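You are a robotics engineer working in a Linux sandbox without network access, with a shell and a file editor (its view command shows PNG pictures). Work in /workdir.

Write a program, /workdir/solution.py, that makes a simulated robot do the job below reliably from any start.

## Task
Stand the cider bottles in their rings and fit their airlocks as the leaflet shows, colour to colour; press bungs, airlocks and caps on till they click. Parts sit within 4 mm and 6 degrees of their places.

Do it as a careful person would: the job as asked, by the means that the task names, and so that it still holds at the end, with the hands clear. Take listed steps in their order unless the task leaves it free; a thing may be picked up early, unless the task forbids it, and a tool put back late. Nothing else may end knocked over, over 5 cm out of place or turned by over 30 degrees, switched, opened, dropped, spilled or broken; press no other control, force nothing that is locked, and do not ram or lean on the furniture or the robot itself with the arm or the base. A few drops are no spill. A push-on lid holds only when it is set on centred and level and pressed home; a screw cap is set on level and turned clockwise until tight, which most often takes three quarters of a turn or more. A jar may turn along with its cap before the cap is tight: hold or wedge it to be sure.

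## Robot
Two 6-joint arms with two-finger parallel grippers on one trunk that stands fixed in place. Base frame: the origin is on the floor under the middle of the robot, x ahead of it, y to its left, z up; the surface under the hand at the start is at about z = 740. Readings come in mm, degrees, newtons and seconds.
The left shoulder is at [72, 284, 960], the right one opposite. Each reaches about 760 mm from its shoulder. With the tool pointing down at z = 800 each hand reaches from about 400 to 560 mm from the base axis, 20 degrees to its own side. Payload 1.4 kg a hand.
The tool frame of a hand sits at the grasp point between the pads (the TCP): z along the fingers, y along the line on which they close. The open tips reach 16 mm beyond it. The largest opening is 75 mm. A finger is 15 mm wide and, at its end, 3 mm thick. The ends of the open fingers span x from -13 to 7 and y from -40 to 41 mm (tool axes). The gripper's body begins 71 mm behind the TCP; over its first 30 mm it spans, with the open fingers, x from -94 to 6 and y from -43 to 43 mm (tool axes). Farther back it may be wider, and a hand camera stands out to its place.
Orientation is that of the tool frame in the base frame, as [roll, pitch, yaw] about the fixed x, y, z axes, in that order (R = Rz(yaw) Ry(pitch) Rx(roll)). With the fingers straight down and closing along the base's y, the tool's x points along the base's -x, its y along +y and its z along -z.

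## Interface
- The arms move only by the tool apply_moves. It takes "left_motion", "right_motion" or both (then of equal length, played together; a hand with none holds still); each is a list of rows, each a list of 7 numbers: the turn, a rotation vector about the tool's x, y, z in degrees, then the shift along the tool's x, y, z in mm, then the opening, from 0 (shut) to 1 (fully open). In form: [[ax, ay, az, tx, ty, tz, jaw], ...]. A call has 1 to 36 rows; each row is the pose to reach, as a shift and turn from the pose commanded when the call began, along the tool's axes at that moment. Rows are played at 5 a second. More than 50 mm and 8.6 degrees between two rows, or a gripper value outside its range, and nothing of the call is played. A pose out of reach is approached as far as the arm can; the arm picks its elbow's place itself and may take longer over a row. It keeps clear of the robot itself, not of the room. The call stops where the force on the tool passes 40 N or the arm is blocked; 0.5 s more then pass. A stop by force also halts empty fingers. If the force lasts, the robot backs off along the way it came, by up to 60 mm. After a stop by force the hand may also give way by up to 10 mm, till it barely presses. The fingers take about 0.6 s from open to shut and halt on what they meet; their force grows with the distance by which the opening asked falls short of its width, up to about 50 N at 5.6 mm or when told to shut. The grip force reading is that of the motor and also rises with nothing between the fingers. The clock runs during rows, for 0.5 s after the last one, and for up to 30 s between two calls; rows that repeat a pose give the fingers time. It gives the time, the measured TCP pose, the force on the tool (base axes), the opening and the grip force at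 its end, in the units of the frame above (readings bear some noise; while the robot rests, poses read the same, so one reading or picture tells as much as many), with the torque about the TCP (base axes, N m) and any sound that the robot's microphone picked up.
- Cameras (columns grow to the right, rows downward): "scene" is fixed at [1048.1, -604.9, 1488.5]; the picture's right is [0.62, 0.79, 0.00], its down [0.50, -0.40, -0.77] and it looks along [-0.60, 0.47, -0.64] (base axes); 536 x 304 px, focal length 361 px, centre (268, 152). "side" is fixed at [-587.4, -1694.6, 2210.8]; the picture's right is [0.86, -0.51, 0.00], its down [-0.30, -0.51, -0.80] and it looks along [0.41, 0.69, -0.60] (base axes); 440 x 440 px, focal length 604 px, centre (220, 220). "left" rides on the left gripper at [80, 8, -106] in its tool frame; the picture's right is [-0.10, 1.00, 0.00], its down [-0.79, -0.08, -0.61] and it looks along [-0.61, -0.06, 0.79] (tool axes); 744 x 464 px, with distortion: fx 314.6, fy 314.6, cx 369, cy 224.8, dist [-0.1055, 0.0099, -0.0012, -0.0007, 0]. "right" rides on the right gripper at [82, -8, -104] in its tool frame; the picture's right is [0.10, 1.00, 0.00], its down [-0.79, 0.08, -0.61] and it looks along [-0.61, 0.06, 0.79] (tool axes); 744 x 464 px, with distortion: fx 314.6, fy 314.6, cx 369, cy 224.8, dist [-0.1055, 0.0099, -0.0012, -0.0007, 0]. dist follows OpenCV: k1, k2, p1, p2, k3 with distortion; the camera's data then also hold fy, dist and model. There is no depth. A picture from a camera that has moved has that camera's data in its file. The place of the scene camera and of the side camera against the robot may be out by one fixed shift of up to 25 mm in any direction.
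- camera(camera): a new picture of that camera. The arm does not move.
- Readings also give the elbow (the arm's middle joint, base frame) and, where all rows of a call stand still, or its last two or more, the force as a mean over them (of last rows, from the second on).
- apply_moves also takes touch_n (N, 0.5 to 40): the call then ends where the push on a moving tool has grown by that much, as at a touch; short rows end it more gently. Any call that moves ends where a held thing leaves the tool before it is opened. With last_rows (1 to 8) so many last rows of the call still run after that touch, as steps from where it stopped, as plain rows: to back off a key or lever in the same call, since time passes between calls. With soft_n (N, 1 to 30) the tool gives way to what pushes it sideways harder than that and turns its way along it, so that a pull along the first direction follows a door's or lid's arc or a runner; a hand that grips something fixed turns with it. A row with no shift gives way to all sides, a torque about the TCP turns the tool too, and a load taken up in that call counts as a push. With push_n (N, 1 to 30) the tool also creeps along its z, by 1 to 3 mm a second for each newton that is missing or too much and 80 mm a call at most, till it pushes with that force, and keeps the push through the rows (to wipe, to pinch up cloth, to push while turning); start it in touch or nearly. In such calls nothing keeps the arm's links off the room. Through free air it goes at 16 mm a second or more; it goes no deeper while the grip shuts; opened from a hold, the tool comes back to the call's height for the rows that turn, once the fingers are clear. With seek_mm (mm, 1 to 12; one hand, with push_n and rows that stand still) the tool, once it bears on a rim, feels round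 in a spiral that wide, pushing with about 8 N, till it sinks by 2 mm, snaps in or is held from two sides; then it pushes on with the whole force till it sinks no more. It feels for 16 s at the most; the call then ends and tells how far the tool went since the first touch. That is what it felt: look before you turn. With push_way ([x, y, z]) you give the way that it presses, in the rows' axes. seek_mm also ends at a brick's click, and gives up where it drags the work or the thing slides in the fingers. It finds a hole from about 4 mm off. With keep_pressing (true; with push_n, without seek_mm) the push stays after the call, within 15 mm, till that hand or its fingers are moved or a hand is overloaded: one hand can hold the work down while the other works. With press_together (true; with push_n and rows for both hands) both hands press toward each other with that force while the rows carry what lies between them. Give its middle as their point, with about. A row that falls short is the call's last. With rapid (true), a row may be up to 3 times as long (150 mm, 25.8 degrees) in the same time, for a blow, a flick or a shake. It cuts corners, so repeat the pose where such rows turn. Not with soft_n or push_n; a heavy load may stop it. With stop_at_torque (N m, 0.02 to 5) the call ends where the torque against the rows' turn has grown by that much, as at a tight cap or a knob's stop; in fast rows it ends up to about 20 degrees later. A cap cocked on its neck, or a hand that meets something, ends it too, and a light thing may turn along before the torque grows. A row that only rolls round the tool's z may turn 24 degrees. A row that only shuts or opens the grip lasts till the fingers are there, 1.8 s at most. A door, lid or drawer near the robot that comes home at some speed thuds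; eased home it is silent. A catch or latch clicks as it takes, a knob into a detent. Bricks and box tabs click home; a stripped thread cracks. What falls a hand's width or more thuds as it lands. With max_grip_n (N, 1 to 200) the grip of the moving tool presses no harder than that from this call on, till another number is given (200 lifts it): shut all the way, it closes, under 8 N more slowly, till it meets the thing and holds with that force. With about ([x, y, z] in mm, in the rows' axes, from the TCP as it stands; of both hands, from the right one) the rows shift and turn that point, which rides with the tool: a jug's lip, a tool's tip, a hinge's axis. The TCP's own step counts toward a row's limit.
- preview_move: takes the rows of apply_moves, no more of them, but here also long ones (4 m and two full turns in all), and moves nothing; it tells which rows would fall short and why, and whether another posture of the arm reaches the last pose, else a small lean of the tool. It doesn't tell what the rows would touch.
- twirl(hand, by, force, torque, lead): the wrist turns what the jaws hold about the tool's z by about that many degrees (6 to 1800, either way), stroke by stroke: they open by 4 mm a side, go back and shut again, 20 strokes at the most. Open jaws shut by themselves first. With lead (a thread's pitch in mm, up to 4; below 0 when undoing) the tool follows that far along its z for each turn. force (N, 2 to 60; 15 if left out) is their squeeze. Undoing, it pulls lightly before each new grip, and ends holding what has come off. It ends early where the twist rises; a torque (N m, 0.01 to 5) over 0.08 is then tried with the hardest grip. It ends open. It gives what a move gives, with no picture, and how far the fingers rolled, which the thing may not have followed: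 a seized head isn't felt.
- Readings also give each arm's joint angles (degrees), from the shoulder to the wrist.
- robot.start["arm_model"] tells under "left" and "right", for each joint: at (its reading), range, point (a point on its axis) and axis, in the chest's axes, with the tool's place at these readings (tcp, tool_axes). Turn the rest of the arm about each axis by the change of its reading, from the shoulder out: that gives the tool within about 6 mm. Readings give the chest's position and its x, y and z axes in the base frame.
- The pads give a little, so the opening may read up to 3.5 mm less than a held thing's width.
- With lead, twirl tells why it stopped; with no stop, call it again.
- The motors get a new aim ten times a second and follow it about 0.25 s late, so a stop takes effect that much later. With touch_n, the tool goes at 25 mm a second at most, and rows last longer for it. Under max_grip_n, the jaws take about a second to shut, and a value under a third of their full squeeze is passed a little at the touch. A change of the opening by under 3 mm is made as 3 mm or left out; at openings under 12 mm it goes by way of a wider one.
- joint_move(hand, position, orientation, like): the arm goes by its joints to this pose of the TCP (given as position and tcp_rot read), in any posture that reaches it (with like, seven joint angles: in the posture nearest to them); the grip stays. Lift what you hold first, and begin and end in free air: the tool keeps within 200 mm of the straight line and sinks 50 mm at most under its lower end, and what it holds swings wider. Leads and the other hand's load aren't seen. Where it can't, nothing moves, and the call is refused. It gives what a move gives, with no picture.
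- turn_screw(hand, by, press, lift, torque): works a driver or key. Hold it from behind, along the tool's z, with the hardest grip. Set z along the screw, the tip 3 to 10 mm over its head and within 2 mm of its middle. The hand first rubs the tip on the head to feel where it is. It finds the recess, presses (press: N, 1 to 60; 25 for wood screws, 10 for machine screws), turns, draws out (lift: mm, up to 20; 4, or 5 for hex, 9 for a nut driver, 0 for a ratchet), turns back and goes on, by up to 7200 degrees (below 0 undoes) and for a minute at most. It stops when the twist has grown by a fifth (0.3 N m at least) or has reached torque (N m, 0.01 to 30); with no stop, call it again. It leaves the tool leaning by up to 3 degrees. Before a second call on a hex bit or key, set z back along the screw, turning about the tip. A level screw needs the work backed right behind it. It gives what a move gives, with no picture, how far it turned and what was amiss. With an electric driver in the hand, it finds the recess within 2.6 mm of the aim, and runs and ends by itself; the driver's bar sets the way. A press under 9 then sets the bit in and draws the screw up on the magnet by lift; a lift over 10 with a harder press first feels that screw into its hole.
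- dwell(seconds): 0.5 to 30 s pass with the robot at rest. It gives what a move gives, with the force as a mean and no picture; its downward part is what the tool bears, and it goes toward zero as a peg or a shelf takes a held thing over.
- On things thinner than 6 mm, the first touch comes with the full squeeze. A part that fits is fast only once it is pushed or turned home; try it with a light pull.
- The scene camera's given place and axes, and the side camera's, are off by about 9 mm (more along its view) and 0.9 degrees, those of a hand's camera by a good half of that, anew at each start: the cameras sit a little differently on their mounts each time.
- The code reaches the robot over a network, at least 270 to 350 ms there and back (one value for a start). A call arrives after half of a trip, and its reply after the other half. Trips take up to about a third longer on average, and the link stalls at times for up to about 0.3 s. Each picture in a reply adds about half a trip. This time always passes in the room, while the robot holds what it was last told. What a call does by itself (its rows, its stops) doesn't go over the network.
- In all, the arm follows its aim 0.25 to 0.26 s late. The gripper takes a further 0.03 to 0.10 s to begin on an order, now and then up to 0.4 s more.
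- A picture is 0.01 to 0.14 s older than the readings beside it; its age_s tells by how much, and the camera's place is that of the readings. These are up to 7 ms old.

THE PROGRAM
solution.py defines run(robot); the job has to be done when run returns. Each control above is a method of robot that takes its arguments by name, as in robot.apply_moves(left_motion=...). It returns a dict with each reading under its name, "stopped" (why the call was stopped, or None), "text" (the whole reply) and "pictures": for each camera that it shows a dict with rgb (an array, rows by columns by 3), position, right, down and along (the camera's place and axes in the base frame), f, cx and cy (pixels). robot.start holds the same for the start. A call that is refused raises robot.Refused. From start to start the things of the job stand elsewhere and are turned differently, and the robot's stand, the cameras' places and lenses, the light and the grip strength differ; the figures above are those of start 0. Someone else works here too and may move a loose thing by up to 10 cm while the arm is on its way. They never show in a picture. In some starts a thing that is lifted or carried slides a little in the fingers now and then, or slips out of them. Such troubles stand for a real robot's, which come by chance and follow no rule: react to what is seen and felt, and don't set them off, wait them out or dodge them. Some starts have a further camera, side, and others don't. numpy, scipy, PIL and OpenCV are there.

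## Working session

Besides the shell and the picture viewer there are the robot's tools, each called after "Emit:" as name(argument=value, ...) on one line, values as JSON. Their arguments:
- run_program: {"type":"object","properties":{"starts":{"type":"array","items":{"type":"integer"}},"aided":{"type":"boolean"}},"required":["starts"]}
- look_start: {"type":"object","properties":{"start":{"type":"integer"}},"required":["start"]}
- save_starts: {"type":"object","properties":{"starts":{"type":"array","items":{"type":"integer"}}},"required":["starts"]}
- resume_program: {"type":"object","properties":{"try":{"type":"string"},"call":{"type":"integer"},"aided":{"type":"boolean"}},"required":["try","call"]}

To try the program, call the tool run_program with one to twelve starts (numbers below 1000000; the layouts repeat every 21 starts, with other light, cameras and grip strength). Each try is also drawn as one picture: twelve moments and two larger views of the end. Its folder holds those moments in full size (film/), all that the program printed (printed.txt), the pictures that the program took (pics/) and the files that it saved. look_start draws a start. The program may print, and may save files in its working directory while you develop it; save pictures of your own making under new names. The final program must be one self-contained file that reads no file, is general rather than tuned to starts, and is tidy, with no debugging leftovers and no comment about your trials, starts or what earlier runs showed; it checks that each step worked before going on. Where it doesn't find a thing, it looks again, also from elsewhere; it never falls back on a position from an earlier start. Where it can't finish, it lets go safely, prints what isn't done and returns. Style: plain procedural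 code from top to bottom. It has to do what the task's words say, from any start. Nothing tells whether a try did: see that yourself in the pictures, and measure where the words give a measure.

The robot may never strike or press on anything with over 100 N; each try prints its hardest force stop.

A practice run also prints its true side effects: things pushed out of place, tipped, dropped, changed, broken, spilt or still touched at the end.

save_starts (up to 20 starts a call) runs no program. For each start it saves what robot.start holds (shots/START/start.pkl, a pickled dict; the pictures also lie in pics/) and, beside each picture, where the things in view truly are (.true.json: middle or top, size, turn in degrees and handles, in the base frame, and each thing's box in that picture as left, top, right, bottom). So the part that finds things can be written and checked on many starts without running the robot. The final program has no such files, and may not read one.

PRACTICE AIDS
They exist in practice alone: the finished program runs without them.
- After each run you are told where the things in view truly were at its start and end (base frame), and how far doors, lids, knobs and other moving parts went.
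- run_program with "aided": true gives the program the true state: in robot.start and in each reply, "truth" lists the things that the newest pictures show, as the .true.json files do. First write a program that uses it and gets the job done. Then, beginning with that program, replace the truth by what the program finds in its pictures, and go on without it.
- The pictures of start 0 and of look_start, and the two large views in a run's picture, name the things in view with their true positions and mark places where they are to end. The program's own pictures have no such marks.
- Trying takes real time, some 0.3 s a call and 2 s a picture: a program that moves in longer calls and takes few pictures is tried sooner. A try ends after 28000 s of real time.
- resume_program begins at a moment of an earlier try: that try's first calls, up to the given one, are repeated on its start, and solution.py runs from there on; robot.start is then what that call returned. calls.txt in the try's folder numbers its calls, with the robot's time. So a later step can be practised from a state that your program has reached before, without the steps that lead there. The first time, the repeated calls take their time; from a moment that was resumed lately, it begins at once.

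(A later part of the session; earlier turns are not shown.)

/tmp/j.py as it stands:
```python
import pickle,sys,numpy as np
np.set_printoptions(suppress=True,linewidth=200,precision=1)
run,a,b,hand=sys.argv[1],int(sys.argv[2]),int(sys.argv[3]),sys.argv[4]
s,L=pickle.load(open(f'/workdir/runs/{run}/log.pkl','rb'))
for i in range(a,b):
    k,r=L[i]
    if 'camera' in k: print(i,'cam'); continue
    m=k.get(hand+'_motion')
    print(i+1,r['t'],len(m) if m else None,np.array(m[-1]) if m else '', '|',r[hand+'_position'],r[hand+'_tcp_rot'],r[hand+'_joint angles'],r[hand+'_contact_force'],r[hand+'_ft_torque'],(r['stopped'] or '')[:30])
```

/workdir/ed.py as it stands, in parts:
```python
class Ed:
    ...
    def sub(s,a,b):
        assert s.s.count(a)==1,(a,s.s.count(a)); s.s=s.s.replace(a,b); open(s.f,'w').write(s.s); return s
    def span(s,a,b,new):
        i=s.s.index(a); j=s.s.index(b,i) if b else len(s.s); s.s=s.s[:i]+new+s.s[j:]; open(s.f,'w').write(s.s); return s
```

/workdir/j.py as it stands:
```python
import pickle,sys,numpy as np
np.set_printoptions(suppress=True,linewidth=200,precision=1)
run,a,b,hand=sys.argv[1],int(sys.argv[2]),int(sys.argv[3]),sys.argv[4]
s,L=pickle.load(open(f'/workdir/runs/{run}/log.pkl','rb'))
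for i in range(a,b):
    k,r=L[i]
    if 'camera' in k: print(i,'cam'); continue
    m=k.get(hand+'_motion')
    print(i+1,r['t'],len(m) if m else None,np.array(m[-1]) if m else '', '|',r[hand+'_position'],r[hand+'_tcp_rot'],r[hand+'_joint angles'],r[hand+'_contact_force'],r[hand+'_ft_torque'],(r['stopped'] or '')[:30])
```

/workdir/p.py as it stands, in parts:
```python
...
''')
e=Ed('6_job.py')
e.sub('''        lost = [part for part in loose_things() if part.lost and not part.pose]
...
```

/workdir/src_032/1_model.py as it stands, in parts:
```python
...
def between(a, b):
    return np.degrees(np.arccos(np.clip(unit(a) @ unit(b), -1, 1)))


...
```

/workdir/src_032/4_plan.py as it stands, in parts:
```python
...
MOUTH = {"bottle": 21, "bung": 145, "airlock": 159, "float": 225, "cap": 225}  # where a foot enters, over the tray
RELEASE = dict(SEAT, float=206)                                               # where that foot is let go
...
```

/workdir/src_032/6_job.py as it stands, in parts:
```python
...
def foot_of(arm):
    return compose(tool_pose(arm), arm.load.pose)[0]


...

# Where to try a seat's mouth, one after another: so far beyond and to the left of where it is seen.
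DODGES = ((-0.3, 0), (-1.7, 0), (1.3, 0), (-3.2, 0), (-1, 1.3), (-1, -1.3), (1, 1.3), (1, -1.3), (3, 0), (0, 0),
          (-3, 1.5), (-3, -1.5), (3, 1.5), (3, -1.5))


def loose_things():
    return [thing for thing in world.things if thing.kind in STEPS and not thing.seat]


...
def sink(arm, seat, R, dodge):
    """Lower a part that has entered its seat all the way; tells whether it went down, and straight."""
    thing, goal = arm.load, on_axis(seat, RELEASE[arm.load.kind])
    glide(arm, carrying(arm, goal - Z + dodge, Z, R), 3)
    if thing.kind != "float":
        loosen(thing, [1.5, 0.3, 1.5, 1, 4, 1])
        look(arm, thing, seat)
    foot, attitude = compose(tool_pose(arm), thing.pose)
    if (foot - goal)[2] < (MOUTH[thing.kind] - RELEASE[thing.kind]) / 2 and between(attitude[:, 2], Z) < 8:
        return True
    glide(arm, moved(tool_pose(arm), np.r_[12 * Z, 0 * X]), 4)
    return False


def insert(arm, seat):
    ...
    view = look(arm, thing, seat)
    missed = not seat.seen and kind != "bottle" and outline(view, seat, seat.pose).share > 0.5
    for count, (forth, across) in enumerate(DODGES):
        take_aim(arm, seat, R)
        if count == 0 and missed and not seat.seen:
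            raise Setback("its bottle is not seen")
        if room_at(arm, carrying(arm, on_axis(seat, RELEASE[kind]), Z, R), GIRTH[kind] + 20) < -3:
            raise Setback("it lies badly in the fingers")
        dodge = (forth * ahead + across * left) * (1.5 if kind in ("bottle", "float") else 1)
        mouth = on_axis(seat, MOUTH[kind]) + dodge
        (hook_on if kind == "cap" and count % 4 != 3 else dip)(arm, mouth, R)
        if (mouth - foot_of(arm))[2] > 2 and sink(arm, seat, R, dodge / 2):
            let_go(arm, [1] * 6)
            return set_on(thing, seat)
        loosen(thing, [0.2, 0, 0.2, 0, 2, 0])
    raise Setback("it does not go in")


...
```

```bash
cd /workdir; for r in 252 268; do grep -B9 -A0 "sink False" runs/032_start$r/trace.txt | grep "look\|dip\|sink\|slid" | sed -E 's/ est\[[^]]*\]//g; s/ +/ /g; s/\[ /[/g; s/\. / /g' | cut -c1-120 | head -26; echo; done
```

```text
163 311.7 look bun-g[0.98 n83 s1.9] t0 err[-2.4 -1.1 -0.5] t0
166 319.2 look bun-g[0.99 n85 s2.1] t0 err[-1.3 1.6 -1.6] t1 | bot-g[0.90 n57 s1.1] t0 err[-2.8 0.1 1.5] t0
168 321.4 look bun-g[0.98 n84 s1.8] t0 err[-1.9 1.5 -1.3] t1 | bot-g[0.89 n24 s0.8] t0 err[-2.9 0.3 1.5] t0
170 325.3 dip True [-0.6 -0.1 -2.9]
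172 327.1 look bun-g[0.90 n78 s2.7] t3 err[-2.2 0.6 -1.6] t2 | bot-g[0.98 n42 s0.9] t0 err[-2.9 0.4 1.6] t0
173 329.6 sink False
175 330.8 look bun-g[0.90 n78 s2.4] t1 err[-2.7 1.3 -1.2] t0 | bot-g[0.96 n23 s1.6] t0 err[-3 0.4 1.7] t0
179 336.1 dip True [0.1 0.3 -3.2]
181 337.9 look bun-g[0.94 n82 s2.9] t4 err[-1.9 1.6 -1.6] t3 | bot-g[0.97 n38 s0.9] t0 err[-3 0.4 1.7] t0
182 340.4 sink False

254 494.4 look bun-g[0.91 n70 s1.5] t1 err[-1.9 -2.4 -0.9] t0
257 501.7 look bun-g[0.90 n69 s1.1] t0 err[2 -1.5 -0.4] t1 | bot-g[0.87 n48 s2.1] t1 err[-0.4 -0.2 2.3] t0
259 504.0 look bun-g[0.88 n68 s1.2] t0 err[1.1 -0.9 -0.1] t1 | bot-g[1.00 n27 s1.4] t1 err[-0.4 -0.2 2.4] t0
265 512.0 dip True [0.3 0.1 -2.9]
267 513.8 find_slid None t7 err[2.3 -1.9 -1.2] t8
267 513.8 look bun-g[0.63 n46 s3.2] t7 err[2.3 -1.9 -1.2] t8 | bot-g[0.98 n47 s1.7] t1 err[-0.4 -0.2 2.5] t0
268 516.4 sink False
270 517.8 find_slid None t1 err[1.6 -1.4 -0.6] t1
270 517.8 look bun-g[0.54 n43 s1.8] t1 err[1.6 -1.4 -0.6] t1 | bot-g UNSEEN[none] t1 err[-0.4 -0.2 2.6] t0
274 523.2 dip True [0.5 -1 -2.4]
276 525.0 find_slid 0.73 t6 err[-7.6 3.9 1 ] t4
276 525.0 look bun-g[0.73 n63 s3.2] t6 err[-7.6 3.9 1 ] t4 | bot-g[0.92 n34 s4.4] t1 err[-0.3 -0.3 1.9] t1
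277 527.6 sink False
312 580.5 look bun-b[0.99 n79 s1.1] t0 err[-1.2 0.1 -0.3] t0
315 586.9 look bun-b[0.99 n79 s1.1] t0 err[0.5 -0.9 -0.4] t0 | bot-b[0.94 n65 s1.7] t2 err[-0.3 0.5 2.9] t0
317 589.1 look bun-b[0.99 n79 s1.0] t0 err[0.4 -0.7 -0.8] t0 | bot-b[0.90 n45 s2.1] t2 err[-0.3 0.4 2.9] t0
319 592.9 dip True [0.2 0.7 -3.8]
321 594.7 look bun-b[0.85 n68 s2.6] t3 err[-0.1 -0.9 -0.6] t3 | bot-b[0.98 n46 s2.5] t2 err[-0.3 0.4 3 ] t0
322 597.1 sink False
324 598.3 look bun-b[0.85 n68 s2.3] t1 err[-0.4 -0.7 0.5] t0 | bot-b[0.85 n44 s2.8] t2 err[-0.3 0.4 3 ] t0
327 602.6 dip True [0 0.2 -2.9]
329 604.4 look bun-b[0.82 n67 s4.4] t11 err[-0.5 -1.2 -0.5] t11 | bot-b[0.94 n45 s1.5] t2 err[-0.3 0.4 3 ] t0
330 606.9 sink False
465 835.6 look air-r[0.83 n113 s2.0] t92 err[2.7 0.1 0.1] t91
468 845.1 look air-r[0.93 n126 s2.2] t2 err[1 0.5 1 ] t3 | bot-r[0.88 n70 s1.0] t0 err[2.6 0.1 0.8] t0
470 847.6 look air-r[0.91 n124 s1.0] t1 err[0.4 0.6 0.3] t2 | bot-r[0.89 n90 s0.8] t0 err[3.2 0.1 0.9] t0
```

```bash
cd /workdir; python - <<'E'
from ed import Ed
e=Ed('6_job.py')
e.span("# Where to try a seat's mouth","def loose_things",'''# Where to try a seat's mouth, one after another: so far beyond and to the left of where it is seen.
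DODGES = ((0, 0), (1.5, 0), (-1.5, 0), (3, 0), (-3, 0), (-0.8, 1.3), (-0.8, -1.3), (0.8, 1.3), (0.8, -1.3), (0, 0),
          (-3, 1.5), (-3, -1.5), (3, 1.5), (3, -1.5))
LEAD = {"bottle": 0, "bung": 0.7, "airlock": -0.7, "float": 1.6, "cap": -0.3}  # how much farther off a held part looks


''')
e.sub('''        dodge = (forth * ahead + across * left) * (1.5 if kind in ("bottle", "float") else 1)
''','''        dodge = (forth * ahead + across * left) * (1.5 if kind in ("bottle", "float") else 1) + LEAD[kind] * ahead
''')
e.sub('''        if (mouth - foot_of(arm))[2] > 2 and sink''','''        if (mouth - foot_of(arm))[2] > (3.3 if kind == "float" else 2) and sink''')
e.sub('''    if (foot - goal)[2] < (MOUTH[thing.kind] - RELEASE[thing.kind]) / 2 and between(attitude[:, 2], Z) < 8:''',
'''    if (foot - goal)[2] < min((MOUTH[thing.kind] - RELEASE[thing.kind]) / 2, 5 if thing.kind == "float" else 9) and between(attitude[:, 2], Z) < 8:''')
E
python j.py 032_start259 256 274 right | cut -c1-220; python replay.py 032_start259 257 259 265 274; python rp.py 032_start259 257 259 265 274
```

```text
256 cam
258 505.9 6 [ 0.3 -0.2 -0.1 16.9 -0.  39.6  0.6] | [617.6, 29.0, 801.4] [-176.9, 47.7, -112.1] [25.6, 72.7, 0.0, 39.5, 26.9, 62.8, -30.7] [2.9, 1.2, -0.1] [0.03, 0.02, 0.0] 
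258 cam
260 510.0 6 [ 0.3 -0.1  0.1  7.8 -2.4 20.6  0.6] | [642.4, 43.4, 801.1] [-171.7, 53.0, -108.1] [25.5, 78.3, 0.0, 31.9, 22.4, 61.7, -29.7] [-3.4, -1.8, -2.8] [0.03, -0.03, 0.0] stopped in row 6 (right hand):
261 511.7 4 [  0.    0.1  -0.1 -14.   -2.3 -26.4   0.6] | [636.2, 32.0, 833.0] [-171.2, 53.0, -107.9] [24.8, 69.9, 0.0, 41.5, 21.1, 61.5, -30.2] [4.2, 1.1, 0.0] [-0.02, 0.07, 0.01] 
262 514.8 7 [  8.5   9.1  13.5  -0.6  17.8 -27.    0.8] | [610.0, 20.1, 846.7] [-178.9, 45.2, -129.1] [27.4, 62.4, 0.0, 48.8, 25.7, 74.7, -16.9] [0.6, 0.1, 0.2] [-0.01, -0.06, 0.03] 
262 cam
264 517.9 6 [ 2.6  0.1  3.6 16.6 -2.3 37.8  0.8] | [624.2, 31.6, 814.2] [-179.4, 45.9, -133.7] [28.2, 69.7, 0.0, 42.6, 23.1, 77.7, -12.8] [2.5, 0.8, 1.5] [0.02, 0.08, 0.03] 
264 cam
266 521.3 7 [ 0.1  0.   0.2  8.9 -0.6 22.9  0.8] | [630.0, 36.9, 786.5] [-180.0, 45.1, -134.8] [28.4, 76.7, 0.0, 34.3, 25.0, 78.2, -12.0] [-0.5, 0.5, -0.5] [-0.04, 0.01, 0.0] 
267 522.5 1 [-0.3  0.3  0.1  2.7  0.5  1.9  0.8] | [631.1, 38.6, 786.7] [-179.9, 45.3, -134.7] [28.5, 77.5, 0.0, 32.9, 25.5, 78.2, -12.0] [-5.6, -2.8, 1.1] [0.0, -0.04, 0.02] 
268 523.7 1 [-0.3  0.5  0.2  3.7  0.2  1.   0.8] | [627.7, 36.2, 781.0] [179.2, 44.4, -135.3] [28.3, 77.6, 0.0, 33.5, 25.9, 77.8, -11.8] [6.6, 2.8, 0.8] [0.01, 0.09, 0.01] 
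269 525.0 1 [ 0.  -0.2 -0.1 -1.1 -0.3  0.2  0.8] | [629.9, 37.1, 783.7] [179.3, 44.9, -135.2] [28.3, 77.7, 0.0, 32.9, 25.9, 77.8, -11.8] [-5.8, -3.4, 0.9] [-0.03, -0.01, -0.02] 
270 526.3 1 [ 0.   0.2 -0.1  1.3  0.3  0.5  0.8] | [629.0, 36.6, 782.3] [179.3, 44.6, -134.9] [28.3, 77.9, 0.0, 32.6, 26.3, 77.6, -12.2] [-2.0, -1.2, -0.1] [-0.01, -0.01, -0.01] 
271 529.3 3 [0. 0. 0. 0. 0. 0. 0.] | [630.0, 37.4, 783.9] [179.5, 44.8, -134.7] [28.4, 78.0, 0.0, 32.1, 26.4, 77.7, -12.2] [-6.5, -3.6, 0.6] [0.03, -0.03, -0.01] 
272 531.1 9 [  0.    0.   -0.  -24.1   0.3 -25.4   0. ] | [622.0, 32.2, 783.8] [178.7, 42.6, -135.2] [28.3, 77.0, 0.0, 33.1, 28.8, 77.7, -12.3] [5.5, 2.1, -1.4] [-0.04, 0.05, -0.03] stopped in row 5 (right hand):
273 532.8 4 [  0.    0.   -0.  -11.8  -0.3 -27.6   0. ] | [616.0, 25.4, 814.5] [178.8, 42.8, -135.4] [28.0, 69.9, 0.0, 40.4, 28.4, 77.6, -12.4] [4.2, 2.6, -1.2] [0.01, 0.04, 0.01] 
273 cam
```

View /workdir/view/a.png

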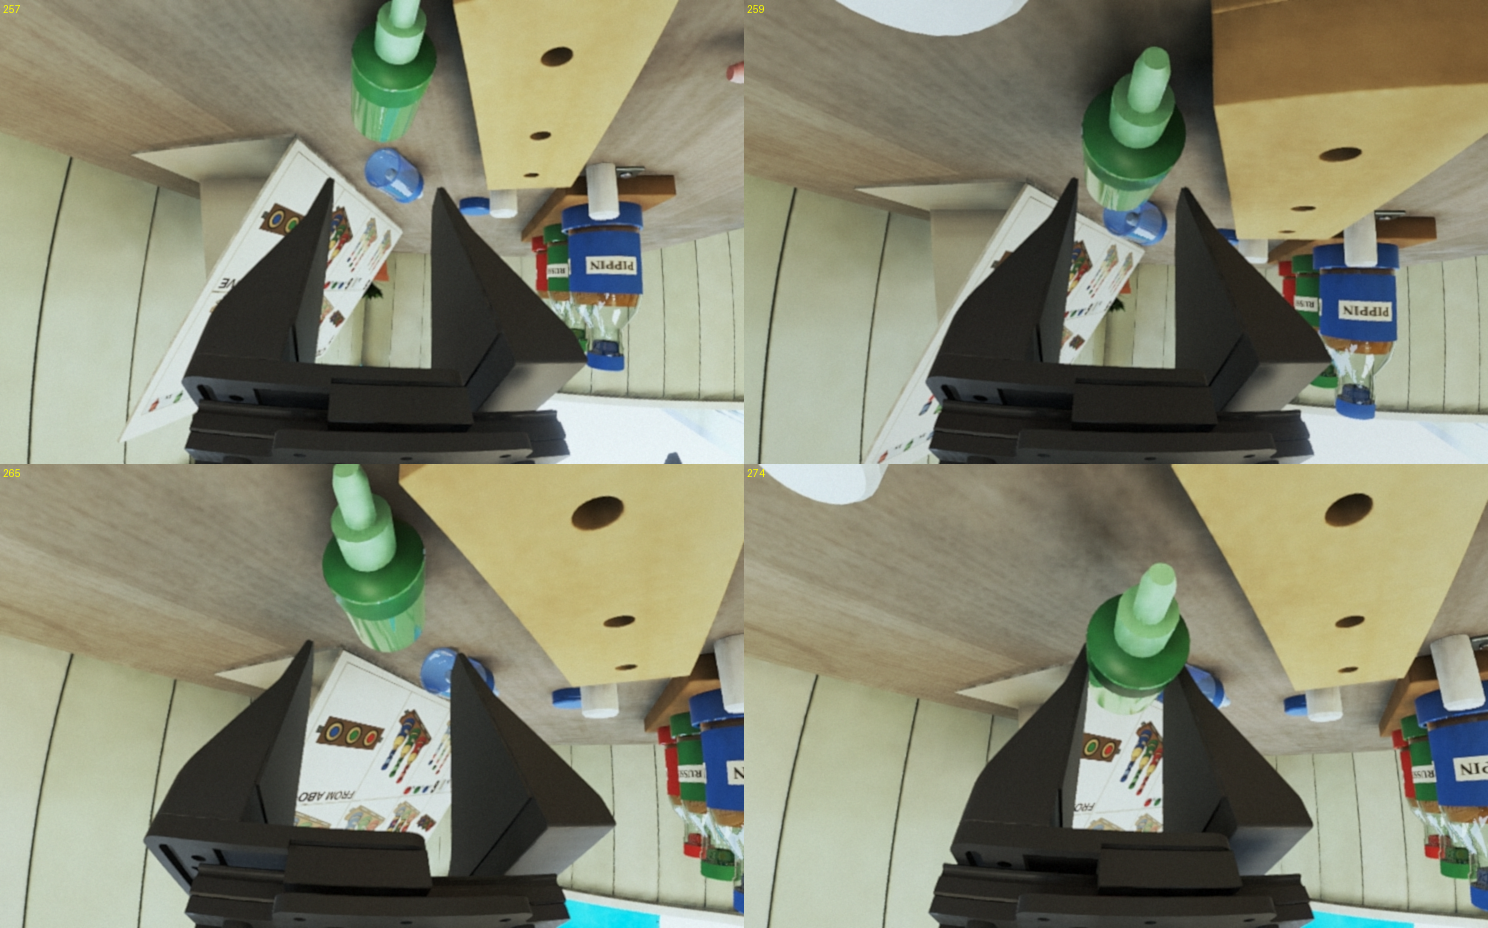

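```bash
cd /workdir && wc -l src/*.py && cat src/1_model.py
```

```text
   233 src/1_model.py
   463 src/2_see.py
   320 src/3_find.py
   483 src/4_plan.py
   258 src/5_move.py
   446 src/6_job.py
  2203 total
"""Stand the cider bottles in their rings and fit bungs, airlocks, floats and caps to them.

The hand cameras match outlines of known shapes; one Kalman filter keeps the poses of all things
together with the errors of both arms and cameras.  Units: mm, degrees, newtons; base frame.
"""
import cv2
import numpy as np

X, Y, Z = np.eye(3)
TABLE = 740.0
TRAY = TABLE + 20
COLOURS = ("red", "green", "blue")
HUES = (None, *COLOURS, "yellow", "white")
STEPS = ("bottle", "bung", "airlock", "float", "cap")


class Record:
    """A plain bundle of named values."""

    def __init__(self, **values):
        vars(self).update(values)


class Setback(Exception):
    """A step did not work; the message says how."""


world = Record()


# ---------------------------------------------------------------- geometry

def turn(vector):
    """Rotation matrix of a rotation vector."""
    return cv2.Rodrigues(np.radians(np.asarray(vector, float)))[0]


def angles(R):
    """Rotation vector of a rotation matrix."""
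    return np.degrees(cv2.Rodrigues(np.ascontiguousarray(R))[0].ravel())


def norm(v):
    return np.sqrt((v * v).sum(-1))


def unit(v):
    return v / (norm(v)[..., None] + 1e-12)


def heading(v):
    return np.degrees(np.arctan2(v[..., 1], v[..., 0]))


def level(angle):
    """Horizontal unit vector(s) with this heading."""
    a = np.radians(angle)
    return np.stack([np.cos(a), np.sin(a), 0 * a], -1)


def wrap(angle):
    return (angle + 180) % 360 - 180


def between(a, b):
    return np.degrees(np.arccos(np.clip(unit(a) @ unit(b), -1, 1)))


def aligning(a, b):
    """The least rotation that takes direction a to direction b."""
    return turn(unit(np.cross(a, b)) * between(a, b))


def compose(a, b):
    """Pose b, given in the frame of pose a, in a's parent frame; a pose is (position, rotation)."""
    return a[0] + a[1] @ b[0], a[1] @ b[1]


def invert(a):
    return -a[1].T @ a[0], a[1].T


def aimed(azimuth, tilt, bank=0.0):
    """Tool rotation(s): the fingers lean from straight down towards the azimuth; the jaws' line rises by the bank."""
    t, b = np.radians(tilt)[..., None], np.radians(bank)[..., None]
    ahead, left = level(azimuth), level(azimuth + 90)
    along = ahead * np.sin(t) + (left * np.sin(b) - Z * np.cos(b)) * np.cos(t)
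    across = left * np.cos(b) + Z * np.sin(b) + 0 * t
    return np.stack([np.cross(across, along), across, along], -1)


def is_standing(pose):
    return abs(pose[1][2, 2]) > 0.75


def leaning(yaw, lean):
    """Rotation of a thing that leans back so far that its foot swings towards this heading."""
    return turn(Z * yaw) @ turn(Y * -lean)


# ---------------------------------------------------------------- arm

LINKS = np.array([[20, 0, 0], [0, 0, 264], [-60, 0, 245], [0, 0, 74], [0, 0, 0], [44, 0, 166.3]])
AXES = np.array([Z, Y, Y, Y, X, Z])
# The elbow is kept so far from straight that it can't snap through to the other side.
LIMITS = np.array([[-140, -85, 26, -85, -85, -115], [140, 115, 170, 85, 85, 115]])
MASSES = ((1.4, 1, 0.5), (1.0, 2, 0.5), (0.45, 2, 1), (0.4, 3, 1), (0.9, 5, 0.4))  # kg, link, share of it
COMPLIANCE = np.array([0.15, 0.15, 0.16, 3.8, 3.8, 3.8])  # degrees per N m

# An arm's errors: joint offsets, passing joint play, sag per N m, shift and turn of its foot and of
# its camera, and the bias of edges in its pictures (px).
OFFSET, PLAY, SAG, FOOT, MOUNT = (slice(k, k + 6) for k in range(0, 30, 6))
BIAS, ERRORS = 30, 31
ERROR_MEAN = np.r_[0, 0.6, -1.3, 1.1, 0, 0, np.zeros(6), 0, 0.04, 0.06, 0.15, 0.4, 0,
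                   0.5, 0.5, -5, -0.15, -0.85, 0, np.zeros(7)]
ERROR_SIGMA = np.r_[0.6, 0.7, 1.0, 2.8, 1.5, 2.5, 0.16, 0.1, 0.1, 0.15, 0.2, 0.2, 0, 0.04, 0.07, 0.25, 0.4, 0.1,
                    3, 3, 3.5, 0.3, 0.45, 0, 5.5, 5.5, 5.5, 0.4, 0.4, 0.4, 0.25]
HOME = np.array([0, 20, 80, 80, 0, 0.0])  # the posture round which the read position is about right


def chain(arm, q):
    """Joint origins (then the TCP), joint axes and the tool's rotation at joint angles q."""
    points, axes, R = [arm.base], [], np.eye(3)
    for angle, axis, link in zip(q, AXES, LINKS):
        axes.append(R @ axis)
        R = R @ turn(axis * angle)
        points.append(points[-1] + R @ link)
    return np.array(points), np.array(axes), R


def forward(arm, q):
    points, _, R = chain(arm, q)
    return points[-1], R


def inverse(arm, p, R):
    """Joint angles for tool pose(s); out of reach, the elbow's angle falls below its limit."""
    wrist = p - R @ LINKS[5] - arm.base
    yaw = heading(wrist)
    ahead, left = (np.einsum("...i,...ij->...j", level(yaw + a), R) for a in (0, 90))
    bend = np.arcsin(np.clip(-left[..., 2], -1, 1))
    pitch = np.arctan2(ahead[..., 2], R[..., 2, 2]) % (2 * np.pi)
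    roll = np.arctan2(left[..., 0], left[..., 1])
    out = norm(wrist[..., :2]) - LINKS[0, 0] - LINKS[3, 2] * np.sin(pitch)
    up = wrist[..., 2] - LINKS[3, 2] * np.cos(pitch)
    upper, fore = norm(LINKS[1]), norm(LINKS[2])
    fold = np.arccos(np.clip((out ** 2 + up ** 2 - upper ** 2 - fore ** 2) / (2 * upper * fore), -1, 1))
    shoulder = np.arctan2(out, up) - np.arctan2(fore * np.sin(fold), upper + fore * np.cos(fold))
    elbow = fold - np.arctan2(LINKS[2, 0], LINKS[2, 2])
    return np.degrees(np.stack([np.radians(yaw), shoulder, elbow, pitch - shoulder - elbow, bend, roll], -1))


def jacobian(arm, q, point):
    """Shift of a point on the tool (mm) and its turn (degrees) for each degree of each joint."""
    points, axes, _ = chain(arm, q)
    return np.hstack([np.radians(np.cross(axes, point - points[:6])), axes]).T


def weight_torques(arm, q):
    points, axes, _ = chain(arm, q)
    torques = np.zeros(6)
    for mass, link, share in MASSES:
        centre = points[link] + share * (points[link + 1] - points[link])
        lever = centre - points[:link + 1]
        torques[:link + 1] += mass * 0.00981 * (lever[:, 0] * axes[:link + 1, 1] - lever[:, 1] * axes[:link + 1, 0])
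    return torques


def joint_error(arm, q):
    """How far the joints truly stand from their readings q."""
    return arm.errors[OFFSET] + arm.errors[PLAY] + arm.errors[SAG] * weight_torques(arm, q)


def true_pose(arm, q):
    return compose(foot_error(arm), forward(arm, q + joint_error(arm, q)))


def foot_error(arm):
    R = turn(arm.errors[FOOT][3:])
    return arm.base + arm.errors[FOOT][:3] - R @ arm.base, R


# ---------------------------------------------------------------- shapes

def lathe(*profile):
    """Corner points of a convex piece with these (height, radius) rings."""
    return np.concatenate([r * level(np.arange(0, 360, 10.0)) + h * Z for h, r in profile])


def block(xs, ys, zs):
    return np.array([[x, y, z] for x in xs for y in ys for z in zs], float)


# Convex pieces from the foot up, each with whether it bears the thing's colour.
PIECES = {
    "ring": [(lathe((0, 37.5), (20, 37.5)), True)],
    "bottle": [(lathe((0, 31), (25, 33)), False), (lathe((25, 33.1), (85, 33.1)), True),
               (lathe((85, 33.1), (100, 33), (122, 16)), False), (lathe((122, 16), (145, 17)), False)],
    "bung": [(lathe((0, 10.4), (3.3, 11.7), (12, 11.9)), True), (lathe((12, 17), (25.2, 17), (26, 16.2)), True)],
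    "airlock": [(lathe((0, 2.8), (4, 4.3), (16, 4.4)), True), (lathe((16.2, 8.4), (30, 8.4)), True),
                (lathe((30.2, 12), (34.4, 17.1), (47, 17), (82, 16.9)), True)],
    "float": [(lathe((0, 11.2), (42, 11.1), (44, 9.7)), True)],
    "cap": [(lathe((0, 19.9), (12.5, 20), (14, 18.7)), True)],
    "rack": [(block((-90, 90), (-30, 30), (0, 29.9)), False), (block((-90, 90), (-30, 30), (30,)), True)],
}
# Cylinders (radius, from, to) that enclose each round thing.
CYLINDERS = {
    "ring": [(38, 0, 22)], "bottle": [(33, 0, 108), (25, 108, 118), (17, 118, 145)],
    "bung": [(11.5, 0, 12), (17, 12, 26)], "airlock": [(4.5, 0, 16), (8.5, 16, 30), (17, 30, 82)],
    "float": [(11, 0, 44)], "cap": [(20, 0, 14)],
}
LENGTH = {kind: pieces[-1][2] for kind, pieces in CYLINDERS.items()}
RADIUS = {kind: max(piece[0] for piece in pieces) for kind, pieces in CYLINDERS.items()}
FALLEN = {"bottle": (90,), "bung": (63, 90), "airlock": (90,), "float": (90,)}  # leans of things on their side
SEAT = {"bottle": 0, "bung": 133, "airlock": 143, "float": 177, "cap": 216}     # height of each foot in a stack


def resting(kind, spot, yaw, lean):
    """The pose in which a thing, leaning so, touches the ground with its middle over the spot."""
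    R = leaning(yaw, lean)
    lowest = min((points @ R[2]).min() for points, _ in PIECES[kind])
    return spot - R[:, 2] * [1, 1, 0] * LENGTH.get(kind, 0) / 2 - Z * lowest, R


# One finger in the tool frame, y from its pad: the outline near its tip, and its whole body.
FINGER_EDGE = np.array([[-25.9, 0, -10], [-6.15, 0, 14.8], [5.8, -0.2, 14], [5.8, 2.5, 14],
                        [5.8, 7.25, -12.7], [5.8, 16.55, -35]])
FINGER_BODY = np.vstack([FINGER_EDGE, block((6, -58), (0, 24), (-52, -70))])
PALM = block((6, -96), (-46, 46), (-68, -100))


def finger(points, width, side):
    return (points + Y * width / 2) * [1, side, 1]
```

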